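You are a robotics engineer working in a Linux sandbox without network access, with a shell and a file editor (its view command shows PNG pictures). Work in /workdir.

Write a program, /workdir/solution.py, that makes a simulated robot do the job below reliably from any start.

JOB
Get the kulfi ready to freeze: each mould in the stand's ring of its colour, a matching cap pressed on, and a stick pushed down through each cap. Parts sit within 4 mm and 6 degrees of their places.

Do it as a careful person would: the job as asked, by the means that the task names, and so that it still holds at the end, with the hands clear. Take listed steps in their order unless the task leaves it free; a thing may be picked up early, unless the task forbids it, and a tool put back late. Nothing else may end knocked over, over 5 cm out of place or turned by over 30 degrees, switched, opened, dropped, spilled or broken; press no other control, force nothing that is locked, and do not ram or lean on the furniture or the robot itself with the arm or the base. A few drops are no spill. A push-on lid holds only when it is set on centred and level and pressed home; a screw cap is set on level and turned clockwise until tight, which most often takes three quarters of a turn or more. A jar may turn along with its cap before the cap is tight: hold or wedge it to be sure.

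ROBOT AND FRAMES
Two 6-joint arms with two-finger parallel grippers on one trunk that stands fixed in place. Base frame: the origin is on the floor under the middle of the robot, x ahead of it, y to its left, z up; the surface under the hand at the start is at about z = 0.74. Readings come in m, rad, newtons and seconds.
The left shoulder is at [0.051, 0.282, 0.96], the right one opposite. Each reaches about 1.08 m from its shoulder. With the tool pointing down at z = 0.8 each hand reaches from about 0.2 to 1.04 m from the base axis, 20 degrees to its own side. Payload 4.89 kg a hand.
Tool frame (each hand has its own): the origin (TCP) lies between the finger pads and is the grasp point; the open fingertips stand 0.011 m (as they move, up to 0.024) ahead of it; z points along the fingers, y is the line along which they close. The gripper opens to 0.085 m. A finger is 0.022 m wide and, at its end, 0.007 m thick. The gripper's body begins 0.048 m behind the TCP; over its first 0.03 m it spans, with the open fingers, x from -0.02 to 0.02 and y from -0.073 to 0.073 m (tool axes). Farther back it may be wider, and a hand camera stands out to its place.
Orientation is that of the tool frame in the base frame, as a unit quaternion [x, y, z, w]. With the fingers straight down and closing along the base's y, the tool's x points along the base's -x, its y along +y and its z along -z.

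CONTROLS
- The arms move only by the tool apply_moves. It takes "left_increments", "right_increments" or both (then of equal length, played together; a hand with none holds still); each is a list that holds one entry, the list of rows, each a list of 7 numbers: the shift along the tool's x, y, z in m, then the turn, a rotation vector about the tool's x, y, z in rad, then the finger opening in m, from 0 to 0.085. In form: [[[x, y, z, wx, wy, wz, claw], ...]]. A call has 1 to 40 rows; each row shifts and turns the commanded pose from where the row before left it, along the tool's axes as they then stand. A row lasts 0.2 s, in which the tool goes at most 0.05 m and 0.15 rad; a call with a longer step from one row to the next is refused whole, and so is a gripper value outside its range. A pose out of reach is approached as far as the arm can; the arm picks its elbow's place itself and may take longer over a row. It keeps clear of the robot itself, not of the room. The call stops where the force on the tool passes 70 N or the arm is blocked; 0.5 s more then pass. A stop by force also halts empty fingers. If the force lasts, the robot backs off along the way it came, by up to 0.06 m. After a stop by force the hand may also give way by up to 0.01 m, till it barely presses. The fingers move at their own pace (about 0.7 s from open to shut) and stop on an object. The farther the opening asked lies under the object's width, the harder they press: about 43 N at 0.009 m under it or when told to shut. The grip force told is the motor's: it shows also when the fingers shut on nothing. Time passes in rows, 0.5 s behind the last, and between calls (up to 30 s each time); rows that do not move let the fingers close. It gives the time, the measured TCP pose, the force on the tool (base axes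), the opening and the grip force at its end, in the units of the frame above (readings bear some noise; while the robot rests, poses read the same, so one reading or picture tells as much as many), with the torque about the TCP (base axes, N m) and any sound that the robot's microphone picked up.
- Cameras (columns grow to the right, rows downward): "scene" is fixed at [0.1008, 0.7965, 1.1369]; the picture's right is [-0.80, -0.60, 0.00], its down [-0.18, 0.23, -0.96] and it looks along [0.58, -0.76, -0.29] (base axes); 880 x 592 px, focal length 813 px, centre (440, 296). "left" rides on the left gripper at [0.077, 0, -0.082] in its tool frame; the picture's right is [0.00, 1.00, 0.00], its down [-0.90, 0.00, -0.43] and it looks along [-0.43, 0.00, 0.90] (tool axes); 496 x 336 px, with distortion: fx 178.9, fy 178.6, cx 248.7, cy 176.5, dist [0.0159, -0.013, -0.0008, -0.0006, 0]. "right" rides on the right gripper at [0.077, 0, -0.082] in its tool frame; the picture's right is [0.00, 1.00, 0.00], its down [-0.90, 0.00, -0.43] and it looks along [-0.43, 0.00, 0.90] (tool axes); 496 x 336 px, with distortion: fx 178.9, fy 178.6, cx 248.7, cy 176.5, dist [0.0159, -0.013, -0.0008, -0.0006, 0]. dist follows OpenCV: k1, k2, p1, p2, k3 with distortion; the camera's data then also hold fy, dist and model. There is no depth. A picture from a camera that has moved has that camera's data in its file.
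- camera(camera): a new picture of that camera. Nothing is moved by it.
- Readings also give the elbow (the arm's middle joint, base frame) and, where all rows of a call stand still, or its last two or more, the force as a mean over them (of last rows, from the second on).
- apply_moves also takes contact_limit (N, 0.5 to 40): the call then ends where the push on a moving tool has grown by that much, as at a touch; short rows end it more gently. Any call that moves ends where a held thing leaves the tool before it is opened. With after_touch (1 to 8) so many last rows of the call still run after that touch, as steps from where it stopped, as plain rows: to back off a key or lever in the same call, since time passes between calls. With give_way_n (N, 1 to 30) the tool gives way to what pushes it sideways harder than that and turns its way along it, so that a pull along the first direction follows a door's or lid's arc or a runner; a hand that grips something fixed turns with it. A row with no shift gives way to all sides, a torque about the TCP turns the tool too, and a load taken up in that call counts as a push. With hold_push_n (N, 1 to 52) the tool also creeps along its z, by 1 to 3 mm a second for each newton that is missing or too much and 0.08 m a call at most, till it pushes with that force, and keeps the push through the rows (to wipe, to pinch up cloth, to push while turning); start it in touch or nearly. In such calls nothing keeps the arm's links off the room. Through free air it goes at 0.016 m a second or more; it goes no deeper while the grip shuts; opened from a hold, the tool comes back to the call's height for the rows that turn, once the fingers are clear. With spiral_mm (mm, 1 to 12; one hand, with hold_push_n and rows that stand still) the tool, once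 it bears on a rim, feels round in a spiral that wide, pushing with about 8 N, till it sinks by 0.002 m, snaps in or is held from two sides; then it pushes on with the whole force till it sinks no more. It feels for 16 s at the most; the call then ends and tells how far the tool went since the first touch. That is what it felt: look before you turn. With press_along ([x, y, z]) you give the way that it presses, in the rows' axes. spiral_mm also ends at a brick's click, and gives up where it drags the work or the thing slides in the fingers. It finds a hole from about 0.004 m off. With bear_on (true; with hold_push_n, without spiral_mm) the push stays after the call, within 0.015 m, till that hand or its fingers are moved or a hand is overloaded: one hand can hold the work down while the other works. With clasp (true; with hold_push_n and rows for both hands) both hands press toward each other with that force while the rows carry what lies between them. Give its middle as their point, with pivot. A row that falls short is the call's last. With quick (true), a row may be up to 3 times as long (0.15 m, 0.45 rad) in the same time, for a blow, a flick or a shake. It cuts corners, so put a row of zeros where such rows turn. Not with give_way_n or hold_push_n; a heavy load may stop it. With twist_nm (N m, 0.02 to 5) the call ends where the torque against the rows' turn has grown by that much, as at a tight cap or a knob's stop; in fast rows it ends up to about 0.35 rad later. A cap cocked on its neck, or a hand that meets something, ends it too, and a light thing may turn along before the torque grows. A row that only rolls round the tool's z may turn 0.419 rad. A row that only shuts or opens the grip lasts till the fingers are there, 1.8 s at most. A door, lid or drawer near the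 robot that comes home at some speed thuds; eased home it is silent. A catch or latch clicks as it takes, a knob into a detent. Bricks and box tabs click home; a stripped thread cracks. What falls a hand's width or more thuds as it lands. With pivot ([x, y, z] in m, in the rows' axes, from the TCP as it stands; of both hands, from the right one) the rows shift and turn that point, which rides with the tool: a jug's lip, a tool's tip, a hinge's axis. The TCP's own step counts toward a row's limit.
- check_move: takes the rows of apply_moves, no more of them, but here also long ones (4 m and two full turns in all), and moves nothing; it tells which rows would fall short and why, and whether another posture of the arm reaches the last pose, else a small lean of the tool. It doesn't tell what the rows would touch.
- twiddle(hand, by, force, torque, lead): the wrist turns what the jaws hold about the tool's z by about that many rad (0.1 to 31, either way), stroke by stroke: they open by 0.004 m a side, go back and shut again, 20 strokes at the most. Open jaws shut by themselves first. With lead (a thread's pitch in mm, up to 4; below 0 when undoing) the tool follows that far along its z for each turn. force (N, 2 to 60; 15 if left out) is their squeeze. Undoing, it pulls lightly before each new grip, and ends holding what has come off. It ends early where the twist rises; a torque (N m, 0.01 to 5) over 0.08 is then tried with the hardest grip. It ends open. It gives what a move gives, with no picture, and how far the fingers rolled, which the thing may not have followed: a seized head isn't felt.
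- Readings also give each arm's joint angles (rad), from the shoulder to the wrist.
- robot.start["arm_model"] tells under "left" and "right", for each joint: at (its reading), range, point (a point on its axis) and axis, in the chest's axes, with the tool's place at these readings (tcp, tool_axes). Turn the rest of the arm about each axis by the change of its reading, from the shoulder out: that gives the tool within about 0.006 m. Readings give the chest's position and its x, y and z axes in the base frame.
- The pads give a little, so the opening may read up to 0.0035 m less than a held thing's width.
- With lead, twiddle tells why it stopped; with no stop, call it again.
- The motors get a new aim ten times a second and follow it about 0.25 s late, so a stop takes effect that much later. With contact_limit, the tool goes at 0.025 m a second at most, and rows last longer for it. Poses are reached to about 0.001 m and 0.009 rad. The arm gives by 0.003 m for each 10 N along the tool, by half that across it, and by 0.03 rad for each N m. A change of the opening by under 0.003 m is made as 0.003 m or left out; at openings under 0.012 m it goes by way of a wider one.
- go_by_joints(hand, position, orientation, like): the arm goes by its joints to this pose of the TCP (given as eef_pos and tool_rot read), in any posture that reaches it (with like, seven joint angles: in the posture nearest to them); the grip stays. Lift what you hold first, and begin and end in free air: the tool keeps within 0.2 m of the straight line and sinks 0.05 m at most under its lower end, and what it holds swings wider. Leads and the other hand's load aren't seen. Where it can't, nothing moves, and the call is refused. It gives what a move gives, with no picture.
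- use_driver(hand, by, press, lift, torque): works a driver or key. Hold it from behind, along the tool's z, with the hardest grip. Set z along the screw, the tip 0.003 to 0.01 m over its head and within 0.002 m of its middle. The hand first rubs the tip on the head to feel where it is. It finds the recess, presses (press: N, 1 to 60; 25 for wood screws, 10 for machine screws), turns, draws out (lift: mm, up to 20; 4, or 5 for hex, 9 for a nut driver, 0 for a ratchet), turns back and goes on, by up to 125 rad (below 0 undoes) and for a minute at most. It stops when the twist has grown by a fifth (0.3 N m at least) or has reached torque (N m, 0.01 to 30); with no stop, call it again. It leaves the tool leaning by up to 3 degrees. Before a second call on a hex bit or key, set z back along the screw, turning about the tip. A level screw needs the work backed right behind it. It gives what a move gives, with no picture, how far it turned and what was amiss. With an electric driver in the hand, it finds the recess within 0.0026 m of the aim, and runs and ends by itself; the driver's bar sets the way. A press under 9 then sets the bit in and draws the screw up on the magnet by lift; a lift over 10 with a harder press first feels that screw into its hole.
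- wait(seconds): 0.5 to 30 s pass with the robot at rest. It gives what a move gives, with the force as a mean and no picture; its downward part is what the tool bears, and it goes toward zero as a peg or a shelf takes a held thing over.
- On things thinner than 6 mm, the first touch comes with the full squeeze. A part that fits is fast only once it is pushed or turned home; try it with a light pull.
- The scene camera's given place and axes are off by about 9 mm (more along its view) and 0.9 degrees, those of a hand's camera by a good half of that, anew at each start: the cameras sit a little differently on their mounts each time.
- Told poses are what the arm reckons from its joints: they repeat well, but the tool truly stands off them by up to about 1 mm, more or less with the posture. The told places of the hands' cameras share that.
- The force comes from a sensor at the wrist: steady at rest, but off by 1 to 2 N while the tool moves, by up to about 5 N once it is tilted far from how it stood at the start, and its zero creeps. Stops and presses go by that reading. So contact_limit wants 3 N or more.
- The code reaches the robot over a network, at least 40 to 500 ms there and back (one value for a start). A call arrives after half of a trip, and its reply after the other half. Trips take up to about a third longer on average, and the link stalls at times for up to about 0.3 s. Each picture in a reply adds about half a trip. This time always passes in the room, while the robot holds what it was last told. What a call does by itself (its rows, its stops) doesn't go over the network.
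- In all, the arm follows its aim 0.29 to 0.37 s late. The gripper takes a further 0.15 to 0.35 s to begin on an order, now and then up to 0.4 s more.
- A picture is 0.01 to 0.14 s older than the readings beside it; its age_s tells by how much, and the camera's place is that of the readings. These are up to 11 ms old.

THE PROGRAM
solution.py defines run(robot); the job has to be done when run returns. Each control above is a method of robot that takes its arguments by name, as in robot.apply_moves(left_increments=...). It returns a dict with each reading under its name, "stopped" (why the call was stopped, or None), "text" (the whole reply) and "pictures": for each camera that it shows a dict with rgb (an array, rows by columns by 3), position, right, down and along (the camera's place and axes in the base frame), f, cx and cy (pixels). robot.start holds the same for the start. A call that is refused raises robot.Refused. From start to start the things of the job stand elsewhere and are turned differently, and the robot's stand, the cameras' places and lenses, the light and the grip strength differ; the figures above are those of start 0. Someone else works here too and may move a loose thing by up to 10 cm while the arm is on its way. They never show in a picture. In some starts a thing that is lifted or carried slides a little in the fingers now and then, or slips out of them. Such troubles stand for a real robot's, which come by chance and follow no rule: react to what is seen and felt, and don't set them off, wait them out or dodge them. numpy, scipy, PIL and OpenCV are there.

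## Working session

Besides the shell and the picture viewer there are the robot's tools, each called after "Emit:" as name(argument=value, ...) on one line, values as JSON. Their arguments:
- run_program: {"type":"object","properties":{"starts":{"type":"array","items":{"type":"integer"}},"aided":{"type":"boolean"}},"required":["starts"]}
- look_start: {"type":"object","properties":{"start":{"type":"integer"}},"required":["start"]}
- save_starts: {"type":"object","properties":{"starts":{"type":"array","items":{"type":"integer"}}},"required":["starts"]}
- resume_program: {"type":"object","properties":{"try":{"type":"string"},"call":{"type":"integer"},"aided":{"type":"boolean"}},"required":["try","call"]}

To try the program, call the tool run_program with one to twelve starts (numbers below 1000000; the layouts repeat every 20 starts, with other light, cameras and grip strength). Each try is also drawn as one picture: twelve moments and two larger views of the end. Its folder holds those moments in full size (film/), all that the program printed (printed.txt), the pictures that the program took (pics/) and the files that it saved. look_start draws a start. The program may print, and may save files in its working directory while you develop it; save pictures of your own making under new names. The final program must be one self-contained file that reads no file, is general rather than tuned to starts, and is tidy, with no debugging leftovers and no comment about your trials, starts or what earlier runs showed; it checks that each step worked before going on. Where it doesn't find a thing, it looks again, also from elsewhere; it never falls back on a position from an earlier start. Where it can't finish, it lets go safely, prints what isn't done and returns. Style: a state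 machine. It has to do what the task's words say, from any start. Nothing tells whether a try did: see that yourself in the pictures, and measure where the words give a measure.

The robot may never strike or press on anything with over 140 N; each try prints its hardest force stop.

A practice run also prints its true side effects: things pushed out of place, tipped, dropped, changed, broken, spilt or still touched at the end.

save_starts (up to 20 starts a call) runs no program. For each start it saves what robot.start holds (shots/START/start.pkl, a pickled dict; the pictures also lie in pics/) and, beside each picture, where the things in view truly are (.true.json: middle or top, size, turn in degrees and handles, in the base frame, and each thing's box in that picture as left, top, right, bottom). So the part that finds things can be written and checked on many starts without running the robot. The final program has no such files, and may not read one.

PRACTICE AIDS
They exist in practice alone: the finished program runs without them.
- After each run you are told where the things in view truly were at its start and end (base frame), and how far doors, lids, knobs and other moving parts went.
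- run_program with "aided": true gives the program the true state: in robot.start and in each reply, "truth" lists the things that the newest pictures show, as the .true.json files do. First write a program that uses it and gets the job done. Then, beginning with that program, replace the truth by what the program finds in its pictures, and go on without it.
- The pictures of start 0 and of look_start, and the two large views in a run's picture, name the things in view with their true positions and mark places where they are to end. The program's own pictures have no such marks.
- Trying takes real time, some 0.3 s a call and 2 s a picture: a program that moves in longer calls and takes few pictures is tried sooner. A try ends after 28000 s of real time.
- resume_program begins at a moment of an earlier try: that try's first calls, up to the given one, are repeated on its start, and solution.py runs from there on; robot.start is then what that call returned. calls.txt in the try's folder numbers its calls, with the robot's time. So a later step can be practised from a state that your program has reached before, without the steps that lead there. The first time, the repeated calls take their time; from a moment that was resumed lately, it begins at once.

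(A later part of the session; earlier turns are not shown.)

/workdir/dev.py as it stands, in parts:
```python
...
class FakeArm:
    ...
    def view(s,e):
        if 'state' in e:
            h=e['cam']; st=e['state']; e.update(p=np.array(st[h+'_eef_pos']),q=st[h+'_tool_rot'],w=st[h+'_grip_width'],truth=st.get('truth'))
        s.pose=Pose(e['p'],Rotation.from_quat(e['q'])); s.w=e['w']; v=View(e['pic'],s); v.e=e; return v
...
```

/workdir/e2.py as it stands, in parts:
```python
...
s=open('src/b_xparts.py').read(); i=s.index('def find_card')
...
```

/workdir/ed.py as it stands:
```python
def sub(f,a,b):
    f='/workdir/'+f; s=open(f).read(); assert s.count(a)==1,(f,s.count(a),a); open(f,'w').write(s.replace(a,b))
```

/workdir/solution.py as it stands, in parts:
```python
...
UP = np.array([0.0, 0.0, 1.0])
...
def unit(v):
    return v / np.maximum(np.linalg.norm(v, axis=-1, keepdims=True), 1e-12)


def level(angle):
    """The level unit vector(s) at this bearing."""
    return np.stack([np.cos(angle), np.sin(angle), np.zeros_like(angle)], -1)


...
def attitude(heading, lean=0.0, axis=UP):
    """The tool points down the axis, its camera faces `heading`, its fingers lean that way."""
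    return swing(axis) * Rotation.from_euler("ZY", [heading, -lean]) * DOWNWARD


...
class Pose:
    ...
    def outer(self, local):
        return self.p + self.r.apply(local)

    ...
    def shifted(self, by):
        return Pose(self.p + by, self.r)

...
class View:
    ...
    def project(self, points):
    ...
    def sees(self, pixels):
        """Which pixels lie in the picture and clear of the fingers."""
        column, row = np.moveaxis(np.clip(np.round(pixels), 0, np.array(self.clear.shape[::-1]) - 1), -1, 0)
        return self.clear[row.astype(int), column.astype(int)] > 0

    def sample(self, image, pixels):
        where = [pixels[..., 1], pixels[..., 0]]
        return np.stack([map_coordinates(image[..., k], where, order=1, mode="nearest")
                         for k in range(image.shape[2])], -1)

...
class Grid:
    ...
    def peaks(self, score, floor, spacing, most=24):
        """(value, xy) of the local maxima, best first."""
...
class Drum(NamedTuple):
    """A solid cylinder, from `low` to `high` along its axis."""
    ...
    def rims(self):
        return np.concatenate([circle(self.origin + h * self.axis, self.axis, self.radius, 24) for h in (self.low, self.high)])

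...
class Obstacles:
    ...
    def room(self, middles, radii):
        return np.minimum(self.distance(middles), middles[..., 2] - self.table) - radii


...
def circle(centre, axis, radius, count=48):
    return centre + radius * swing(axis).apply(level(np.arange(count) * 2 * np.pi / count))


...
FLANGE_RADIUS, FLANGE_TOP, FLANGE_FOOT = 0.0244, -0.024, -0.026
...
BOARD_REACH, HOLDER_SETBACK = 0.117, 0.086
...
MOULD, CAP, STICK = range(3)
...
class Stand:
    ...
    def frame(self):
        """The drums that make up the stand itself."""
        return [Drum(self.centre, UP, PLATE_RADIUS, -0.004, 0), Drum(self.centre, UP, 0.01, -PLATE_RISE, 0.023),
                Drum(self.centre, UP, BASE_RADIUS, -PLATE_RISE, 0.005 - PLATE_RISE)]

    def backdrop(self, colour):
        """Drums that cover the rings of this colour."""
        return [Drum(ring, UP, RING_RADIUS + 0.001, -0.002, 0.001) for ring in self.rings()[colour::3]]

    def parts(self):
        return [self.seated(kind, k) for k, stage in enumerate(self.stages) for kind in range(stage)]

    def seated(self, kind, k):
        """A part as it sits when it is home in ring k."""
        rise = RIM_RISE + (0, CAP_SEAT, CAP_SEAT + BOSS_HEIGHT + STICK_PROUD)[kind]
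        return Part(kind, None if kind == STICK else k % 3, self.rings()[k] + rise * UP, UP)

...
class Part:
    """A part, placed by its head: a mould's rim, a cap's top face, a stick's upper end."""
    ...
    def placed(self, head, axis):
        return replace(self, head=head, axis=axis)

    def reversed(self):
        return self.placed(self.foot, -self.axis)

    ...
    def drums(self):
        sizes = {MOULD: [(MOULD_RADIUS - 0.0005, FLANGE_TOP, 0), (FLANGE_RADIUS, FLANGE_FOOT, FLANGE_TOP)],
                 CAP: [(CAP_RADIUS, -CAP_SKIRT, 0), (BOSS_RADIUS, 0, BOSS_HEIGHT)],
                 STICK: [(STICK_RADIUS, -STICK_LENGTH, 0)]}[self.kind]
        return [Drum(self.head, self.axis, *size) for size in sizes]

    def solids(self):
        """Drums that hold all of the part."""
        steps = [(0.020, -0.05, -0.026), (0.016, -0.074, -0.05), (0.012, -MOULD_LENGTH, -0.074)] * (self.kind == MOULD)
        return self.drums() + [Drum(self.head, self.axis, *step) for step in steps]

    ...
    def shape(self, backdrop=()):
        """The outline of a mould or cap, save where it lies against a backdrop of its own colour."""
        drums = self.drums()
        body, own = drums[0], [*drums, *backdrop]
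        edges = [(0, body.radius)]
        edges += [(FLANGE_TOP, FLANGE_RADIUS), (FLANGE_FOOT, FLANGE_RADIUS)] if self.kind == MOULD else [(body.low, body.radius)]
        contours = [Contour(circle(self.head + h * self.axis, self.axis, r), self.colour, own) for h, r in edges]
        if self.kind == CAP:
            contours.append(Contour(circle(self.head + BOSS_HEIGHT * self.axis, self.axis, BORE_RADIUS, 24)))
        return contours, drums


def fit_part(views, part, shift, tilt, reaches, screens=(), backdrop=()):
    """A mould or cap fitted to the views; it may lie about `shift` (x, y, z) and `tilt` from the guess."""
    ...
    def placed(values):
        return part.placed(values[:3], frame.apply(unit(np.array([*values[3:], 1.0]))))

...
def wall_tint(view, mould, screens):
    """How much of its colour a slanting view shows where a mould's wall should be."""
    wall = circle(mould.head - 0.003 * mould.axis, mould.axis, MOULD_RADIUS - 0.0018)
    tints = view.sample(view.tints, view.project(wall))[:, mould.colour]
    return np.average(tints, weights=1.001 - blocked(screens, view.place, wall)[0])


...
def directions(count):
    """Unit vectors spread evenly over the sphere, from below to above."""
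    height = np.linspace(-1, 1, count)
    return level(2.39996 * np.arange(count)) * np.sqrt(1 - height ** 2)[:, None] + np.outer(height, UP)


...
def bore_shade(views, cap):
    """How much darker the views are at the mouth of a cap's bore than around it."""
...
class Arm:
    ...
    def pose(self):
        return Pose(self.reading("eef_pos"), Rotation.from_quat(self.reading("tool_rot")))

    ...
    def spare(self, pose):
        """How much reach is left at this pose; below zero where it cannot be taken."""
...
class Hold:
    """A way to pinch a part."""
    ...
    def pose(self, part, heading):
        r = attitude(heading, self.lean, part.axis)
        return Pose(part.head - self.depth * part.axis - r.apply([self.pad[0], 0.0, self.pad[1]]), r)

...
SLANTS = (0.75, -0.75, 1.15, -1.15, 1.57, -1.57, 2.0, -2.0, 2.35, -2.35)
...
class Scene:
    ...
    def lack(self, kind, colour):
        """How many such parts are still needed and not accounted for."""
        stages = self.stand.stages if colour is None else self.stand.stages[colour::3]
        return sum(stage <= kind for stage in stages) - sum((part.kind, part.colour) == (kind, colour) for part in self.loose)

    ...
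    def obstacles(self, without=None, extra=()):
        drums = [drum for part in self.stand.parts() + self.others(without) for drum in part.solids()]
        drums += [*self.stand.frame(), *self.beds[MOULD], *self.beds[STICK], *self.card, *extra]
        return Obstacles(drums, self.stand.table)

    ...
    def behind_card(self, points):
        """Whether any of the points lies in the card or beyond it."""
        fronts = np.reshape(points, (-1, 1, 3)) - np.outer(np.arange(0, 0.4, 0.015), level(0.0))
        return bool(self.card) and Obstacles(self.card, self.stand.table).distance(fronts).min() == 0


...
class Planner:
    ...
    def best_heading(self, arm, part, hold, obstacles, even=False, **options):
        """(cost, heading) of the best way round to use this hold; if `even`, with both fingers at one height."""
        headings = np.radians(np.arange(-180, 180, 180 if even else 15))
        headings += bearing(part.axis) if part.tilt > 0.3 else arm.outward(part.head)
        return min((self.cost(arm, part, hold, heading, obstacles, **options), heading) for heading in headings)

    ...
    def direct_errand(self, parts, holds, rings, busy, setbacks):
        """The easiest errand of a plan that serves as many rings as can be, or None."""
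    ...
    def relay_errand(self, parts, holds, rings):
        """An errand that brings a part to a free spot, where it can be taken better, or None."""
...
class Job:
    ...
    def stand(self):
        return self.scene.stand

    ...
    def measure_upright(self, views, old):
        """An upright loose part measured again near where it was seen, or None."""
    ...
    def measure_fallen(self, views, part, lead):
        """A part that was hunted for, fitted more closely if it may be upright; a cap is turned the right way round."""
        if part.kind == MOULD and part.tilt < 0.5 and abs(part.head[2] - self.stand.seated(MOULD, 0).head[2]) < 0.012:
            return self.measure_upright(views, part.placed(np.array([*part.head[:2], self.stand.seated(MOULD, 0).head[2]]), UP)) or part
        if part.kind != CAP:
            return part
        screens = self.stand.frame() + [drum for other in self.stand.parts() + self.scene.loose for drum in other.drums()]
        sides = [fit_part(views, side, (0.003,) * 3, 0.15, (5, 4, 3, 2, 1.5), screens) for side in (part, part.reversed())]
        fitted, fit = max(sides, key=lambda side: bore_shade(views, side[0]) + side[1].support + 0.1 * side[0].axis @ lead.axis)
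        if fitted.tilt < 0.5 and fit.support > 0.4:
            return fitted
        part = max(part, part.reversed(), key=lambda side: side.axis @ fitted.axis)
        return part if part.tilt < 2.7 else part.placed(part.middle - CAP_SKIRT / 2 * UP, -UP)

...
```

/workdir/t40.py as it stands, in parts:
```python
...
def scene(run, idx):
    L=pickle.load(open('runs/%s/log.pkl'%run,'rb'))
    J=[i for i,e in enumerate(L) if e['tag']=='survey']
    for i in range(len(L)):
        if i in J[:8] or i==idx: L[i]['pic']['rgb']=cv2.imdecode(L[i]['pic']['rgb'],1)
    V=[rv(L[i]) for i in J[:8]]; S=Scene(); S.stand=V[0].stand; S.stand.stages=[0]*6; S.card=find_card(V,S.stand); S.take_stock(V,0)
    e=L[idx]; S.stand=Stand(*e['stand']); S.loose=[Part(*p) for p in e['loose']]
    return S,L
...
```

```bash
cd /workdir; sed -n 200,365p src/b_xparts.py; cat src/b_ystrays.py
```

```text
            contours.append(Contour(circle(self.head + BOSS_HEIGHT * self.axis, self.axis, BORE_RADIUS, 24)))
        return contours, drums


def fit_part(views, part, shift, tilt, reaches, screens=(), backdrop=()):
    """A mould or cap fitted to the views; it may lie about `shift` (x, y, z) and `tilt` from the guess."""
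    frame = swing(part.axis)

    def placed(values):
        return part.placed(values[:3], frame.apply(unit(np.array([*values[3:], 1.0]))))

    fit = fit_outlines(views, lambda values, _: placed(values).shape(backdrop), [*part.head, 0, 0],
                       np.array([*shift, tilt, tilt]), reaches, screens)
    return placed(fit.values), fit


def wall_tint(view, mould, screens):
    """How much of its colour a slanting view shows where a mould's wall should be."""
    wall = circle(mould.head - 0.003 * mould.axis, mould.axis, MOULD_RADIUS - 0.0018)
    tints = view.sample(view.tints, view.project(wall))[:, mould.colour]
    return np.average(tints, weights=1.001 - blocked(screens, view.place, wall)[0])


def shaft_cover(view, cap):
    """How fully something that rises from a cap's bore hides the cap's colour in a slanting view."""
    mouth = cap.head + BOSS_HEIGHT * UP
    lanes = np.outer(np.linspace(-0.002, 0.002, 5), unit(np.cross(UP, mouth - view.place)))
    pixels = view.project(mouth + np.linspace(0.003, 0.009, 7)[:, None, None] * UP + lanes)
    return (1 - view.sample(view.tints, pixels)[..., cap.colour]).mean(0).max() * view.sees(pixels).all()


def lay_beside(stand, view, grid, z):
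    """A view's tints on the grid, leaving out what the stand hides."""
    tints, seen = grid.lay(view, view.tints[..., :4], z)
    hidden = blocked(stand.screens(), view.place, grid.points(z).reshape(-1, 3))[0]
    return tints, seen * ~hidden.reshape(seen.shape)


def find_discs(views, kind, stand):
    """The upright moulds or caps that the views may show beside the stand, likeliest first."""
    grid = Grid()
    head = stand.table + USUAL_HEIGHTS[kind]
    middle = head - (0.012, 0.006)[kind]
    total, weight = 0.0, 0.0
    for view in views:
        tints, seen = lay_beside(stand, view, grid, middle)
        inside, share = grid.ring_mean(tints, seen, 0, 0.024)
        around = grid.ring_mean(tints, seen, 0.036, 0.044)[0]
        total += (inside - 0.7 * around - 0.7 * around[..., WHITE:]) * share[..., None] ** 2
        weight += share[..., None] ** 2
    score = total / np.maximum(weight, 0.8) * (apart(grid.xy, stand.centre) > PLATE_RADIUS)[..., None]
    found = []
    for colour in range(3):
        for _, xy in grid.peaks(score[..., colour], 0.22, 0.03)[:8]:
            part, fit = fit_part(views, Part(kind, colour, np.array([*xy, head]), UP), (0.005, 0.005, (0.0003, 0.003)[kind]),
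                                 (0.003, 0.1)[kind], (5, 4, 3, 2, 1.5), stand.screens())
            found.append((fit.support * min(1.0, fit.count / 150), part))
    kept = []
    for support, part in sorted(found, key=lambda entry: -entry[0]):
        if support > 0.33 and all(apart(part.head, other.head) > 0.025 for other in kept):
            kept.append(part)
    return kept


def find_lodgers(views, stand):
    """The moulds that stand in rings which are thought to be empty."""
    found, screens = [], [drum for k in range(6) for drum in stand.load(k)]
    for k, colour in product([k for k in range(6) if stand.stages[k] == EMPTY], range(3)):
        mould = replace(stand.seated(MOULD, k), colour=colour)
        tints = [wall_tint(view, mould, screens) for view in views if view.sees(view.project(mould.solids()[0].rims())).all()]
        if min(tints, default=0) > 0.7:
            found.append(mould)
    return found


def stick_scores(views, grid, head, bed=None):
    """How much each cell looks, in its two best views, like an upright stick ending at `head` (in wood at `bed`)."""
    scores = []
    for view in views:
        side = 0.0065 * unit(np.cross(UP, grid.points(0) - view.place))
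        ridges, shown = [], []
        for drop in (-0.016, -0.008, *np.linspace(0.002, 0.065, 8)):
            pixels = [view.project(grid.points(head - drop) + k * side).astype(np.float32) for k in (-1, 0, 1)]
            left, middle, right = (cv2.remap(view.straw, p, None, cv2.INTER_LINEAR) for p in pixels)
            ridges.append(np.tanh(middle - np.maximum(left, right)).clip(-0.3))
            shown.append(view.sees(pixels[1]))
        score = np.mean(ridges[2:], 0) - 0.6 * np.mean(ridges[:2], 0).clip(0)
        if bed is not None:
            score *= grid.ring_mean(*grid.lay(view, view.tints[..., WOOD:], bed), 0.005, 0.011)[0][..., 0]
        oblique = np.clip(apart(grid.xy, view.place) / (view.place[2] - head) / 0.25, 0, 1) * np.all(shown, 0)
        scores.append(oblique * np.sqrt(score.clip(0)))
    return (np.sort(scores, 0)[-2:].prod(0) ** (1 / min(len(views), 2))).astype(np.float32)


def find_sticks(views, stand, rigour):
    """The sticks that stand in a row in their holder, likeliest first."""
    grid, head = Grid(pitch=0.002), stand.table + USUAL_HEIGHTS[STICK]
    score = stick_scores(views, grid, head, stand.table + HOLDER_TOP)
    score *= apart(grid.xy, stand.centre) > PLATE_RADIUS
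    votes = cv2.dilate(score, np.ones((3, 3))) ** 4
    best, slots = 0.0, []
    for angle in np.radians(np.arange(0, 180, 1.5)):
        steps = np.round(np.outer(np.arange(6) - 2.5, level(angle)[:2]) * HOLDER_PITCH / grid.pitch).astype(int)
        row = sum(np.roll(votes, -step, (0, 1)) for step in steps)
        if row.max() > best:
            best, slots = row.max(), grid.xy[np.unravel_index(row.argmax(), row.shape)] + steps * grid.pitch
    found = [peak for slot in slots for peak in grid.peaks(score * (apart(grid.xy, slot) < 0.005), 0.58 * rigour, 0.02)]
    return [Part(STICK, None, np.array([*xy, head]), UP) for _, xy in sorted(found, key=lambda p: -p[0])]


def refine_stick(views, stick):
    """An upright stick measured again near where it is thought to be, and its score."""
    grid = Grid(stick.head[:2] - 0.012, stick.head[:2] + 0.012, 0.0005)
    score = stick_scores(views, grid, stick.head[2])
    weight = (score - 0.85 * score.max()).clip(0) + 1e-12
    xy = (grid.xy * weight[..., None]).sum((0, 1)) / weight.sum()
    return stick.placed(np.array([*xy, stick.head[2]]), UP), float(score.max())


def held_tip(view, stick):
    """Where a held stick's tip is, seen against the white plate and at the depth expected, or None."""
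    tip, shaft = view.project(np.array([stick.foot, stick.foot + 0.02 * stick.axis]))
    along = unit(tip - shaft)
    across = along[::-1] * [1, -1]
    rows, columns = np.arange(-24, 20, 0.25), np.arange(-9, 9.01, 0.25)
    patch = view.sample(view.rgb, tip + rows[:, None, None] * along + columns[:, None] * across)
    yellow = (patch[..., 0] - patch[..., 2]) / np.median(patch)
    radius = STICK_RADIUS * view.focal[0] / np.linalg.norm(stick.foot - view.place)
    half = int(round(4 * radius))
    gap = half + 8
    smooth = gaussian_filter1d(yellow, 3, axis=1, mode="nearest")
    ridge = (smooth[:, gap:-gap] - np.maximum(smooth[:, :-2 * gap], smooth[:, 2 * gap:])).clip(0)
    total = np.cumsum(ridge, 0) / 20
    end = 2 * total[20:-20] - total[:-40] - total[40:]
    row, column = np.add(np.unravel_index(end.argmax(), end.shape), (20, gap))
    if end.max() < 0.1:
        return None
    slope = gaussian_filter1d(yellow[max(row - 24, 0):row - 6].mean(0), 2, order=1, mode="nearest")
    middle = np.mean([steepest(-sign * slope, columns, column + sign * half) for sign in (-1, 1)])
    profile = yellow[:, abs(columns - middle) <= 1.3].mean(1)
    last = steepest(-gaussian_filter1d(profile, 2, order=1, mode="nearest"), rows, row)
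    overhang = radius * (1 - np.linalg.norm(np.cross(unit(stick.foot - view.place), stick.axis)))
    sight = view.sight(tip + (last - overhang) * along + middle * across)
    return view.place + sight * ((stick.foot - view.place) @ stick.axis) / (sight @ stick.axis)


def steepest(slope, places, near):
    """The middle of the slope's peak close to an index."""
    window = slice(max(near - 10, 0), near + 11)
    weight = (slope[window] - 0.5 * slope[window].max()).clip(0) + 1e-12
    return weight @ places[window] / weight.sum()


def find_card(views, stand):
    """Drums that cover the card which leans back behind the parts, found by its long white front edge."""
    grid = Grid(pitch=0.005)
    tints, seen = map(np.array, zip(*(lay_beside(stand, view, grid, stand.table) for view in views)))
    white = (tints[..., WHITE] * seen).sum(0) / (seen.sum(0) + 0.5)
    edge = (np.roll(white, -1, 0) - np.roll(white, 2, 0) > 0.55) & (grid.xy[..., 0] > stand.centre[0])
    edge = cv2.morphologyEx(edge.astype(np.uint8), cv2.MORPH_CLOSE, np.ones((1, 15)))
    count, labels, boxes, _ = cv2.connectedComponentsWithStats(edge)
    fronts = [labels == k for k in range(1, count) if boxes[k, cv2.CC_STAT_WIDTH] * grid.pitch > 0.2]
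    feet = [grid.xy[front[:, j].argmax(), j] for front in fronts[:1] for j in np.flatnonzero(front.any(0))[::2]]
    return [Drum(np.array([x + 0.012, y, stand.table]), unit(np.array([0.45, 0.0, 1.0])), 0.012, 0, 0.28) for x, y in feet]


# ------------------------------------------------------------------ parts that have fallen

def evolve(rate, middles, axes, shift, turn, rounds=16, brood=120):
    """The best (rating, middle, axis) bred from these poses, with steps that shrink from `shift` and `turn`."""
    dice = np.random.default_rng(0)
    for scale in np.geomspace(1, 0.06, rounds):
        best = np.argsort(-rate(middles, axes))[:brood // 8]
        parents = np.concatenate([best, dice.choice(best, brood)])
        noise = dice.normal(size=(2, len(parents), 3)) * scale * (np.arange(len(parents)) >= len(best))[:, None]
        middles, axes = middles[parents] + shift * noise[0], unit(axes[parents] + turn * noise[1])
    return float(rate(middles[:1], axes[:1])[0]), middles[0], axes[0]


def directions(count):
    """Unit vectors spread evenly over the sphere, from below to above."""
    height = np.linspace(-1, 1, count)
    return level(2.39996 * np.arange(count)) * np.sqrt(1 - height ** 2)[:, None] + np.outer(height, UP)


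class Hunt:
    """A search of some views for one kind of part, lying any way, among the stand and the known parts."""

    def __init__(self, views, kind, colour, stand, parts):
        self.views, self.kind, self.colour, self.stand = tuple(views), kind, colour, stand
        plate, *solids = stand.frame() + [drum for part in parts for drum in part.solids()]
        self.obstacles = Obstacles(solids, stand.table)
        self.tops = [np.where(view.clear, view.cover(drum.grown(0.001) for drum in (plate, *solids)), np.float32(9))
                     for view in views]

    def overlap(self, middles, axes, cores):
        """How deep each pose reaches into other things, by the (place along the axis, radius) of some cores."""
        along, radii = np.transpose(cores)
        return (radii - self.obstacles.distance(middles[:, None] + along[:, None] * axes[:, None])).clip(0).max(1)

    def visible(self, index, pixels, heights):
        return cv2.remap(self.tops[index], pixels, None, cv2.INTER_NEAREST, borderValue=9) < heights + 0.002

    def volume(self, grid, heights):
        """The mean of the views' clues at each height and cell."""
        total, count = np.zeros((2, len(heights), *grid.xy.shape[:2]), np.float32)
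        for index, view in enumerate(self.views):
            clues = self.clues(index)
            for layer, z in enumerate(heights):
                pixels = view.project(grid.points(z)).astype(np.float32)
                seen = self.visible(index, pixels, z)
                total[layer] += seen * cv2.remap(clues, pixels, None, cv2.INTER_LINEAR)
                count[layer] += seen
        return total / (count + 1.5)

    def find(self, middle, *spans):
        """The distinct (rating, part) within any of these (x, y) spans of a point, best first; one is a full match."""
        fits, found = [fit for span in spans for fit in self.fits(middle[:2] - span, middle[:2] + span)], []
        for rating, middle, axis in sorted(fits, key=lambda fit: -fit[0]):
            if all(np.linalg.norm(middle - part.middle) > 0.04 for _, part in found):
                found.append((rating, Part(self.kind, self.colour, middle + axis * LENGTHS[self.kind] / 2, axis, True)))
        return found


class DiscHunt(Hunt):
    """Finds a mould or a cap by how well its silhouette fills the patches of its colour."""
    LEAD, LIKELY, SURE = 0.08, 0.3, 0.45
    PROFILES = ((0.049, 0.022), (0.024, 0.0235), (-0.049, 0.008)), ((0.0063, CAP_RADIUS), (-0.0063, CAP_RADIUS))
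    CORES = ((0.03, 0.015), (0.01, 0.015), (-0.01, 0.011), (-0.03, 0.007)), ((0.006, 0.001),)

    def __init__(self, views, kind, colour, stand, parts):
        super().__init__(views, kind, colour, stand, parts)
        alike = [drum for part in parts if part.colour == colour for drum in part.screens()]
        alike += [drum.grown(0.001) for drum in stand.backdrop(colour)]
        self.tints = [np.clip(2 * view.tints[..., colour], 0, 1) for view in views]
        self.fresh = [tint * (view.cover(alike) == 0) * view.clear for view, tint in zip(views, self.tints)]

    def clues(self, index):
        return cv2.GaussianBlur(self.fresh[index], (0, 0), 3)

    def rate(self, gains, middles, axes):
        across = unit(np.cross(axes, [0.48, 0.64, 0.6]))
        turns = level(np.arange(14) * np.pi / 7)
        spokes = turns[:, :1] * across[:, None] + turns[:, 1:2] * np.cross(axes, across)[:, None]
        points = np.concatenate([(middles + h * axes)[:, None] + r * spokes for h, r in self.PROFILES[self.kind]], 1)
        rating = np.zeros(len(axes))
        for view, gain, corner in gains:
            for k, pixels in enumerate(np.round((view.project(points) - corner) * 8).astype(np.int32)):
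                inside = cv2.fillConvexPoly(np.zeros(gain.shape, np.uint8), cv2.convexHull(pixels), 1, shift=3)
                rating[k] += cv2.mean(gain, inside)[0] * cv2.countNonZero(inside) / len(gains)
        sunk = (self.stand.table - 0.002 - points[..., 2].min(1)).clip(0)
        return rating - 20 * (sunk + self.overlap(middles, axes, self.CORES[self.kind]))

    def gains(self, middle):
        """For each view, a window that tells what a silhouette around this point gains by covering each pixel."""
        gains, (span, area) = [], ((0.11, 0.0027), (0.065, 0.0018))[self.kind]
        for index, view in enumerate(self.views):
            scale, pixel = view.focal[0] / ((middle - view.place) @ view.axes[:, 2]), view.project(middle)
            if view.sees(pixel):
                corner = np.maximum(pixel - span * scale, 0).astype(int)
                window = tuple(slice(low, int(mid + span * scale)) for low, mid in zip(corner[::-1], pixel[::-1]))
                open_to_view = self.tops[index][window] < middle[2] + 0.01
                gain = self.fresh[index][window] - (1 - self.tints[index][window]) * open_to_view
                gains.append((view, (gain / (area * scale ** 2)).astype(np.float32), corner))
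        return gains

    def fit(self, middle, passes=3):
        axis, spread = UP, 0.15 * LENGTHS[self.kind] + 0.004
        for _ in range(passes):
            gains, jitter = self.gains(middle), np.random.default_rng(0).normal(size=(300, 3)) * spread
            rating, middle, axis = evolve(lambda *poses: self.rate(gains, *poses), np.vstack([middle, middle + jitter]),
                                          np.vstack([axis, directions(300)]), spread, 0.35)
        return rating, middle, axis

    def fits(self, low, high):
        grid, heights = Grid(low, high, 0.005), self.stand.table + np.arange(0.012, 0.125, 0.008)
        volume = self.volume(grid, heights)
        return [self.fit(np.array([*xy, heights[volume[:, apart(grid.xy, xy) == 0].argmax()]]))
                for _, xy in grid.peaks(volume.max(0), 0.25, 0.04, 4)]


def ridge(left, middle, right):
    """How much the colours across a line look like a stick before anything else, from 0 to 1."""
    contrast = np.sqrt(((middle - left) * (middle - right)).mean(-1).clip(0))
    r, g, b = np.moveaxis(middle, -1, 0)
    straw = np.minimum.reduce([(r - g) / 0.06, (0.4 - r + g) / 0.1, (g - b - 0.6 * (r - g)) / 0.05, (g + 0.55) / 0.25])
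    return straw.clip(0, 1) * contrast / (contrast + 0.1)


class StickHunt(Hunt):
    """Finds a stick by the ridge that it draws in each view and that the hunt `before` did not show."""
    LEAD, LIKELY, SURE = 0.12, 0.5, 0.72
    ALONG = (np.arange(40) - 19.5) * STICK_LENGTH / 32

    def __init__(self, views, stand, parts, before=None):
        super().__init__(views, STICK, None, stand, parts)
        self.before = before

    def clues(self, index):
        shade, best = self.views[index].shade, 0.0
        for way in level(np.arange(12) * np.pi / 12)[:, :2]:
            brush = cv2.line(np.zeros((11, 11), np.float32), *np.round(5 + np.outer([-5, 5], way)).astype(int).tolist(), 1)
            middle = cv2.filter2D(shade, -1, brush / brush.sum())
            side = np.round(4.2 * way * [1, -1]).astype(int)
            best = np.maximum(best, ridge(np.roll(middle, side, (0, 1)), middle, np.roll(middle, -side, (0, 1))))
        return best.astype(np.float32)

    def ridges(self, middles, axes):
        """For ten stretches of each line, the end ones beyond the stick: the views' ridges summed, and their number."""
        points, total, count = middles[:, None] + self.ALONG[:, None] * axes[:, None], 0.0, 0.0
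        for index, view in enumerate(self.views):
            pixels = view.project(points)
            way = pixels[:, -1:] - pixels[:, :1]
            radius = STICK_RADIUS * view.focal[0] / np.linalg.norm(points - view.place, axis=-1, keepdims=True)
            lines = [(pixels + offset * unit(way)[..., ::-1] * [1, -1]).astype(np.float32)
                     for offset in (-radius - 2.5, -0.8 * radius, 0, 0.8 * radius, radius + 2.5)]
            seen = self.visible(index, lines[2], points[..., 2]).reshape(-1, 10, 4).mean(2) > 0.7
            seen &= np.linalg.norm(way, axis=-1) > 16
            if seen.any():
                left, *inner, right = (cv2.remap(view.shade, line, None, cv2.INTER_LINEAR).reshape(-1, 10, 4, 3).mean(2)
                                       for line in lines)
                marks = ridge(left, np.array(inner), right)
                total = total + seen * (0.7 * marks.max(0) + 0.3 * marks[1])
            count = count + seen
        return total, count

    def rate(self, middles, axes):
        total, count = self.ridges(middles, axes)
        old, old_count = self.before.ridges(middles, axes)
        marks = (total - count * np.maximum(0.1, old / (old_count + 0.5))) / (count + 1.5)
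        lowest = middles[:, 2] - abs(axes[:, 2]) * STICK_LENGTH / 2 - self.stand.table
        afloat = (10 * (lowest - 0.014)).clip(0, 0.25) * (apart(middles, self.stand.centre) > PLATE_RADIUS + 0.03)
        return 2 * marks[:, 1:-1].mean(1) - 0.6 * marks[:, [0, -1]].max(1).clip(0) - 20 * (0.002 - lowest).clip(0) - afloat

    def fits(self, low, high):
        grid, heights, axes = Grid(low, high), self.stand.table + np.arange(0.003, 0.12, 0.004), directions(1600)[800:]
        volume = self.volume(grid, heights) - self.before.volume(grid, heights)
        origin, pitch = np.array([heights[0], *low]), np.array([0.004, grid.pitch, grid.pitch])
        seeds, fits = [], []
        for _, xy in grid.peaks(volume.max(0), 0.05, 0.02, 100):
            point = np.array([*xy, heights[volume[:, apart(grid.xy, xy) == 0].argmax()]])
            line = point + np.linspace(-0.05, 0.05, 25)[:, None, None] * axes
            marks = map_coordinates(volume, np.moveaxis((line[..., [2, 0, 1]] - origin) / pitch, -1, 0), order=1).mean(0)
            seeds.append((marks.max(), point, axes[marks.argmax()]))
        for _, point, axis in sorted(seeds, key=lambda seed: -seed[0]):
            if len(fits) < 12 and sum(np.linalg.norm(point - fit[1]) < 0.06 for fit in fits) < 4:
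                middles = point + np.outer(np.linspace(-0.05, 0.05, 41), axis)
                fits.append(evolve(self.rate, middles, np.tile(axis, (41, 1)), 0.005, 0.08))
        return fits


def bore_shade(views, cap):
    """How much darker the views are at the mouth of a cap's bore than around it."""
    shades = []
    for view in views:
        mouth = cap.head + (BOSS_HEIGHT if (view.place - cap.head) @ cap.axis > 0 else -CAP_SEAT) * cap.axis
        inner, outer = (view.project(circle(mouth, cap.axis, radius, 12)) for radius in (0.002, 0.0075))
        if view.sees(outer).all():
            shades.append(np.percentile(view.sample(view.shade, outer).mean(-1), 30) - view.sample(view.shade, inner).mean())
    return np.mean(shades or [0.0])
```

```bash
cd /workdir; cp -r src src_v6; cat build.sh; ./build.sh final; awk 'length>120{print FILENAME":"FNR": "length}' src/*.py | wc -l; awk 'length>130{print FILENAME":"FNR": "length}' src/*.py; python3 - <<'E'
import ast,re,collections
src=open('/workdir/solution.py').read(); t=ast.parse(src)
names=collections.Counter(re.findall(r'[A-Za-z_][A-Za-z_0-9]*',src))
for n in ast.walk(t):
    if isinstance(n,(ast.FunctionDef,ast.ClassDef)) and names[n.name]==1: print('unused def',n.name)
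    if isinstance(n,ast.Name) and isinstance(n.ctx,ast.Store) and names[n.id]==1: print('unused name',n.id,n.lineno)
    if isinstance(n,ast.Attribute) and isinstance(n.ctx,ast.Store) and names[n.attr]==1: print('unused attr',n.attr,n.lineno)
    if isinstance(n,ast.alias) and names[(n.asname or n.name).split('.')[0]]==1: print('unused import',n.name)
for f in ast.walk(t):
    if isinstance(f,ast.FunctionDef):
        loads={n.id for n in ast.walk(f) if isinstance(n,ast.Name) and isinstance(n.ctx,ast.Load)}
        for n in ast.walk(f):
            if isinstance(n,ast.Name) and isinstance(n.ctx,ast.Store) and n.id not in loads and n.id!='_': print('unused local',f.name,n.id)
        for a in f.args.args:
            if a.arg not in loads and a.arg not in('self','cls'): print('unused arg',f.name,a.arg)
E
```

```text
#!/bin/sh
# build.sh dev|final
cd /workdir
cat src/a_base.py src/b_vision.py src/b_xparts.py src/b_ystrays.py src/c_arm.py src/d_plan.py src/e_job.py > solution.py
[ "$1" = dev ] && cat harness.py >> solution.py
python3 -c "import ast;ast.parse(open('solution.py').read())" && wc -l solution.py
1993 solution.py
28
src/e_job.py:190: 136
unused def locate
unused def calibrate
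unused def survey
unused def study
unused def choose
unused def examine
unused def carry
unused def seat_mould
unused def press_cap
unused def push_stick
unused def set_down
unused def recover
unused def inspect
unused def park
unused name FILLED 351
unused local find_stand score
unused local find_stand score
```

```bash
cd /workdir; awk 'length>120{print FILENAME":"FNR": "$0}' src/*.py
```

```text
src/b_vision.py:135:         return np.concatenate([circle(self.origin + h * self.axis, self.axis, self.radius, 24) for h in (self.low, self.high)])
src/b_xparts.py:197:         edges += [(FLANGE_TOP, FLANGE_RADIUS), (FLANGE_FOOT, FLANGE_RADIUS)] if self.kind == MOULD else [(body.low, body.radius)]
src/b_xparts.py:254:             part, fit = fit_part(views, Part(kind, colour, np.array([*xy, head]), UP), (0.005, 0.005, (0.0003, 0.003)[kind]),
src/b_xparts.py:269:         tints = [wall_tint(view, mould, screens) for view in views if view.sees(view.project(mould.solids()[0].rims())).all()]
src/b_xparts.py:363:     return [Drum(np.array([x + 0.012, y, stand.table]), unit(np.array([0.45, 0.0, 1.0])), 0.012, 0, 0.28) for x, y in feet]
src/b_ystrays.py:138:             brush = cv2.line(np.zeros((11, 11), np.float32), *np.round(5 + np.outer([-5, 5], way)).astype(int).tolist(), 1)
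src/b_ystrays.py:169:         return 2 * marks[:, 1:-1].mean(1) - 0.6 * marks[:, [0, -1]].max(1).clip(0) - 20 * (0.002 - lowest).clip(0) - afloat
src/b_ystrays.py:179:             marks = map_coordinates(volume, np.moveaxis((line[..., [2, 0, 1]] - origin) / pitch, -1, 0), order=1).mean(0)
src/b_ystrays.py:195:             shades.append(np.percentile(view.sample(view.shade, outer).mean(-1), 30) - view.sample(view.shade, inner).mean())
src/d_plan.py:49:     + [Hold(lean, 0.006, (0, 0.016), 0.062, 0.042, False) for lean in (0.0, 0.4, -0.4, *SLANTS, 2.15, -2.15, 2.75, -2.75, np.pi)],
src/d_plan.py:51: # (tilt, bearing, gap to the table) at which a part may be let go; a cap that is tilted by less than 65 degrees tips upright
src/d_plan.py:106:         return sum(stage <= kind for stage in stages) - sum((part.kind, part.colour) == (kind, colour) for part in self.loose)
src/d_plan.py:158:         return [Drum(middle + BOARD_REACH * side, np.cross(UP, side), 0.004, -BOARD_REACH, BOARD_REACH) for side in sides]
src/d_plan.py:195:             if (room < np.minimum(room[0] - 0.002, part.drums()[0].radius / 2 + 0.003)).any() or overhead[-1] < overhead[0]:
src/d_plan.py:233:             shifts = [0.005 * unit(near.p - pose.p), near.p - pose.p, *(far.p - pose.p + np.outer(np.arange(7) * 0.02, UP))]
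src/d_plan.py:255:         return min(((*self.best_heading(arm, end, hold, obstacles, even), end) for end in ends), key=lambda take: take[0])
src/d_plan.py:316:         attitudes = [attitude(heading, 0.0, axis) for axis in directions(150)[-30:] for heading in np.arange(12) * np.pi / 6]
src/d_plan.py:338:             errand = group and (self.direct_errand(group, holds, rings, busy, setbacks) or self.relay_errand(group, holds, rings))
src/e_job.py:93:         return [colour for colour in ([None] if self.kind == STICK else range(3)) if self.scene.lack(self.kind, colour) > 0]
src/e_job.py:114:             if arm.spare(near) > 0.004 and obstacles.room(middles, radii).min() > 0.006 and not self.scene.behind_card(middles):
src/e_job.py:128:         """Each arm's views of its side of the table; a stop gives x from the stand, which of two lanes, and the lean."""
src/e_job.py:163:         cap, fit = fit_part([view], nominal, (0.002, 0.002, 0.0003), 0.02, (3, 2, 1.5), screens, self.stand.backdrop(k % 3))
src/e_job.py:190:             return self.measure_upright(views, part.placed(np.array([*part.head[:2], self.stand.seated(MOULD, 0).head[2]]), UP)) or part
src/e_job.py:193:         screens = self.stand.frame() + [drum for other in self.stand.parts() + self.scene.loose for drum in other.drums()]
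src/e_job.py:194:         sides = [fit_part(views, side, (0.003,) * 3, 0.15, (5, 4, 3, 2, 1.5), screens) for side in (part, part.reversed())]
src/e_job.py:195:         fitted, fit = max(sides, key=lambda side: bore_shade(views, side[0]) + side[1].support + 0.1 * side[0].axis @ lead.axis)
src/e_job.py:245:         for offset in np.concatenate([0.002 * level(np.arange(6) * np.pi / 3), 0.004 * level(np.arange(10) * np.pi / 5)]):
src/e_job.py:386:             beside = max((above.shifted(side * level(errand.heading + np.pi / 2)) for side in (-0.09, 0.09)), key=arm.spare)
```

```bash
cd /workdir; python3 - <<'E'
from ed import sub
V,X,Y,D,J=['src/%s.py'%n for n in ('b_vision','b_xparts','b_ystrays','d_plan','e_job')]
sub(V,'''        return np.concatenate([circle(self.origin + h * self.axis, self.axis, self.radius, 24) for h in (self.low, self.high)])
''','''        ends = self.origin + np.outer([self.low, self.high], self.axis)
        return np.concatenate([circle(end, self.axis, self.radius, 24) for end in ends])
''')
sub(X,'''        edges = [(0, body.radius)]
        edges += [(FLANGE_TOP, FLANGE_RADIUS), (FLANGE_FOOT, FLANGE_RADIUS)] if self.kind == MOULD else [(body.low, body.radius)]
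''','''        flange = [(FLANGE_TOP, FLANGE_RADIUS), (FLANGE_FOOT, FLANGE_RADIUS)]
        edges = [(0, body.radius)] + (flange if self.kind == MOULD else [(body.low, body.radius)])
''')
sub(X,'''            part, fit = fit_part(views, Part(kind, colour, np.array([*xy, head]), UP), (0.005, 0.005, (0.0003, 0.003)[kind]),
                                 (0.003, 0.1)[kind], (5, 4, 3, 2, 1.5), stand.screens())
''','''            guess = Part(kind, colour, np.array([*xy, head]), UP)
            part, fit = fit_part(views, guess, shift, tilt, (5, 4, 3, 2, 1.5), stand.screens())
''')
sub(X,'''    found = []
    for colour in range(3):
        for _, xy in grid.peaks(score[..., colour]''','''    shift, tilt = (((0.005, 0.005, 0.0003), 0.003), ((0.005, 0.005, 0.003), 0.1))[kind]
    found = []
    for colour in range(3):
        for _, xy in grid.peaks(score[..., colour]''')
sub(X,'''        tints = [wall_tint(view, mould, screens) for view in views if view.sees(view.project(mould.solids()[0].rims())).all()]
''','''        rims = mould.solids()[0].rims()
        tints = [wall_tint(view, mould, screens) for view in views if view.sees(view.project(rims)).all()]
''')
sub(X,'''    return [Drum(np.array([x + 0.012, y, stand.table]), unit(np.array([0.45, 0.0, 1.0])), 0.012, 0, 0.28) for x, y in feet]
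''','''    slope = unit(np.array([0.45, 0.0, 1.0]))
    return [Drum(np.array([x + 0.012, y, stand.table]), slope, 0.012, 0, 0.28) for x, y in feet]
''')
sub(Y,'''            brush = cv2.line(np.zeros((11, 11), np.float32), *np.round(5 + np.outer([-5, 5], way)).astype(int).tolist(), 1)
''','''            ends = np.round(5 + np.outer([-5, 5], way)).astype(int).tolist()
            brush = cv2.line(np.zeros((11, 11), np.float32), *ends, 1)
''')
sub(Y,'''        return 2 * marks[:, 1:-1].mean(1) - 0.6 * marks[:, [0, -1]].max(1).clip(0) - 20 * (0.002 - lowest).clip(0) - afloat
''','''        sunk = 20 * (0.002 - lowest).clip(0)
        return 2 * marks[:, 1:-1].mean(1) - 0.6 * marks[:, [0, -1]].max(1).clip(0) - sunk - afloat
''')
sub(Y,'''            marks = map_coordinates(volume, np.moveaxis((line[..., [2, 0, 1]] - origin) / pitch, -1, 0), order=1).mean(0)
''','''            cells = np.moveaxis((line[..., [2, 0, 1]] - origin) / pitch, -1, 0)
            marks = map_coordinates(volume, cells, order=1).mean(0)
''')
sub(Y,'''            shades.append(np.percentile(view.sample(view.shade, outer).mean(-1), 30) - view.sample(view.shade, inner).mean())
''','''            around = np.percentile(view.sample(view.shade, outer).mean(-1), 30)
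            shades.append(around - view.sample(view.shade, inner).mean())
''')
sub(D,'''    + [Hold(lean, 0.006, (0, 0.016), 0.062, 0.042, False) for lean in (0.0, 0.4, -0.4, *SLANTS, 2.15, -2.15, 2.75, -2.75, np.pi)],
''','''    + [Hold(lean, 0.006, (0, 0.016), 0.062, 0.042, False)
       for lean in (0.0, 0.4, -0.4, *SLANTS, 2.15, -2.15, 2.75, -2.75, np.pi)],
''')
sub(D,'''# (tilt, bearing, gap to the table) at which a part may be let go; a cap that is tilted by less than 65 degrees tips upright
''','''# (tilt, bearing, gap to the table) at which a part may be let go; a cap tilted by under 65 degrees tips upright
''')
sub(D,'''        return sum(stage <= kind for stage in stages) - sum((part.kind, part.colour) == (kind, colour) for part in self.loose)
''','''        listed = sum((part.kind, part.colour) == (kind, colour) for part in self.loose)
        return sum(stage <= kind for stage in stages) - listed
''')
sub(D,'''        return [Drum(middle + BOARD_REACH * side, np.cross(UP, side), 0.004, -BOARD_REACH, BOARD_REACH) for side in sides]
''','''        return [Drum(middle + BOARD_REACH * side, np.cross(UP, side), 0.004, -BOARD_REACH, BOARD_REACH)
                for side in sides]
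''')
sub(D,'''            if (room < np.minimum(room[0] - 0.002, part.drums()[0].radius / 2 + 0.003)).any() or overhead[-1] < overhead[0]:
''','''            needed = np.minimum(room[0] - 0.002, part.drums()[0].radius / 2 + 0.003)
            if (room < needed).any() or overhead[-1] < overhead[0]:
''')
sub(D,'''            shifts = [0.005 * unit(near.p - pose.p), near.p - pose.p, *(far.p - pose.p + np.outer(np.arange(7) * 0.02, UP))]
''','''            descent = far.p - pose.p + np.outer(np.arange(7) * 0.02, UP)
            shifts = [0.005 * unit(near.p - pose.p), near.p - pose.p, *descent]
''')
sub(D,'''        return min(((*self.best_heading(arm, end, hold, obstacles, even), end) for end in ends), key=lambda take: take[0])
''','''        takes = [(*self.best_heading(arm, end, hold, obstacles, even), end) for end in ends]
        return min(takes, key=lambda take: take[0])
''')
sub(D,'''        attitudes = [attitude(heading, 0.0, axis) for axis in directions(150)[-30:] for heading in np.arange(12) * np.pi / 6]
''','''        attitudes = [attitude(k * np.pi / 6, 0.0, axis) for axis in directions(150)[-30:] for k in range(12)]
''')
sub(D,'''            errand = group and (self.direct_errand(group, holds, rings, busy, setbacks) or self.relay_errand(group, holds, rings))
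            if errand:
                return errand
''','''            errand = group and (self.direct_errand(group, holds, rings, busy, setbacks)
                                or self.relay_errand(group, holds, rings))
            if errand:
                return errand
''')
sub(J,'''        return [colour for colour in ([None] if self.kind == STICK else range(3)) if self.scene.lack(self.kind, colour) > 0]
''','''        colours = [None] if self.kind == STICK else range(3)
        return [colour for colour in colours if self.scene.lack(self.kind, colour) > 0]
''')
sub(J,'''            if arm.spare(near) > 0.004 and obstacles.room(middles, radii).min() > 0.006 and not self.scene.behind_card(middles):
''','''            free = arm.spare(near) > 0.004 and obstacles.room(middles, radii).min() > 0.006
            if free and not self.scene.behind_card(middles):
''')
sub(J,'''"""Each arm's views of its side of the table; a stop gives x from the stand, which of two lanes, and the lean."""''',
 '''"""Each arm's views of its side of the table; a stop gives x from the stand, one of two lanes, and the lean."""''')
sub(J,'''        cap, fit = fit_part([view], nominal, (0.002, 0.002, 0.0003), 0.02, (3, 2, 1.5), screens, self.stand.backdrop(k % 3))
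''','''        backdrop = self.stand.backdrop(k % 3)
        cap, fit = fit_part([view], nominal, (0.002, 0.002, 0.0003), 0.02, (3, 2, 1.5), screens, backdrop)
''')
sub(J,'''        if part.kind == MOULD and part.tilt < 0.5 and abs(part.head[2] - self.stand.seated(MOULD, 0).head[2]) < 0.012:
            return self.measure_upright(views, part.placed(np.array([*part.head[:2], self.stand.seated(MOULD, 0).head[2]]), UP)) or part
''','''        rim = self.stand.seated(MOULD, 0).head[2]
        if part.kind == MOULD and part.tilt < 0.5 and abs(part.head[2] - rim) < 0.012:
            return self.measure_upright(views, part.placed(np.array([*part.head[:2], rim]), UP)) or part
''')
sub(J,'''        screens = self.stand.frame() + [drum for other in self.stand.parts() + self.scene.loose for drum in other.drums()]
        sides = [fit_part(views, side, (0.003,) * 3, 0.15, (5, 4, 3, 2, 1.5), screens) for side in (part, part.reversed())]
        fitted, fit = max(sides, key=lambda side: bore_shade(views, side[0]) + side[1].support + 0.1 * side[0].axis @ lead.axis)
''','''        others, sides = self.stand.parts() + self.scene.loose, (part, part.reversed())
        screens = self.stand.frame() + [drum for other in others for drum in other.drums()]
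        fits = [fit_part(views, side, (0.003,) * 3, 0.15, (5, 4, 3, 2, 1.5), screens) for side in sides]
        ratings = [bore_shade(views, cap) + fit.support + 0.1 * cap.axis @ lead.axis for cap, fit in fits]
        fitted, fit = fits[np.argmax(ratings)]
''')
sub(J,'''        for offset in np.concatenate([0.002 * level(np.arange(6) * np.pi / 3), 0.004 * level(np.arange(10) * np.pi / 5)]):
''','''        inner, outer = 0.002 * level(np.arange(6) * np.pi / 3), 0.004 * level(np.arange(10) * np.pi / 5)
        for offset in [*inner, *outer]:
''')
sub(J,'''            beside = max((above.shifted(side * level(errand.heading + np.pi / 2)) for side in (-0.09, 0.09)), key=arm.spare)
''','''            step = 0.09 * level(errand.heading + np.pi / 2)
            beside = max(above.shifted(-step), above.shifted(step), key=arm.spare)
''')
E
awk 'length>120{print FILENAME":"FNR": "$0}' src/*.py; ./build.sh final; python3 -c "import solution"; grep -n "open(\|pickle\|truth\|start [0-9]\|TODO\|debug" solution.py; head -3 solution.py
```

```text
2016 solution.py
"""Kulfi set: moulds into their rings, caps pressed on, sticks pushed through the caps."""
from collections import Counter
from dataclasses import dataclass, field, replace
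```

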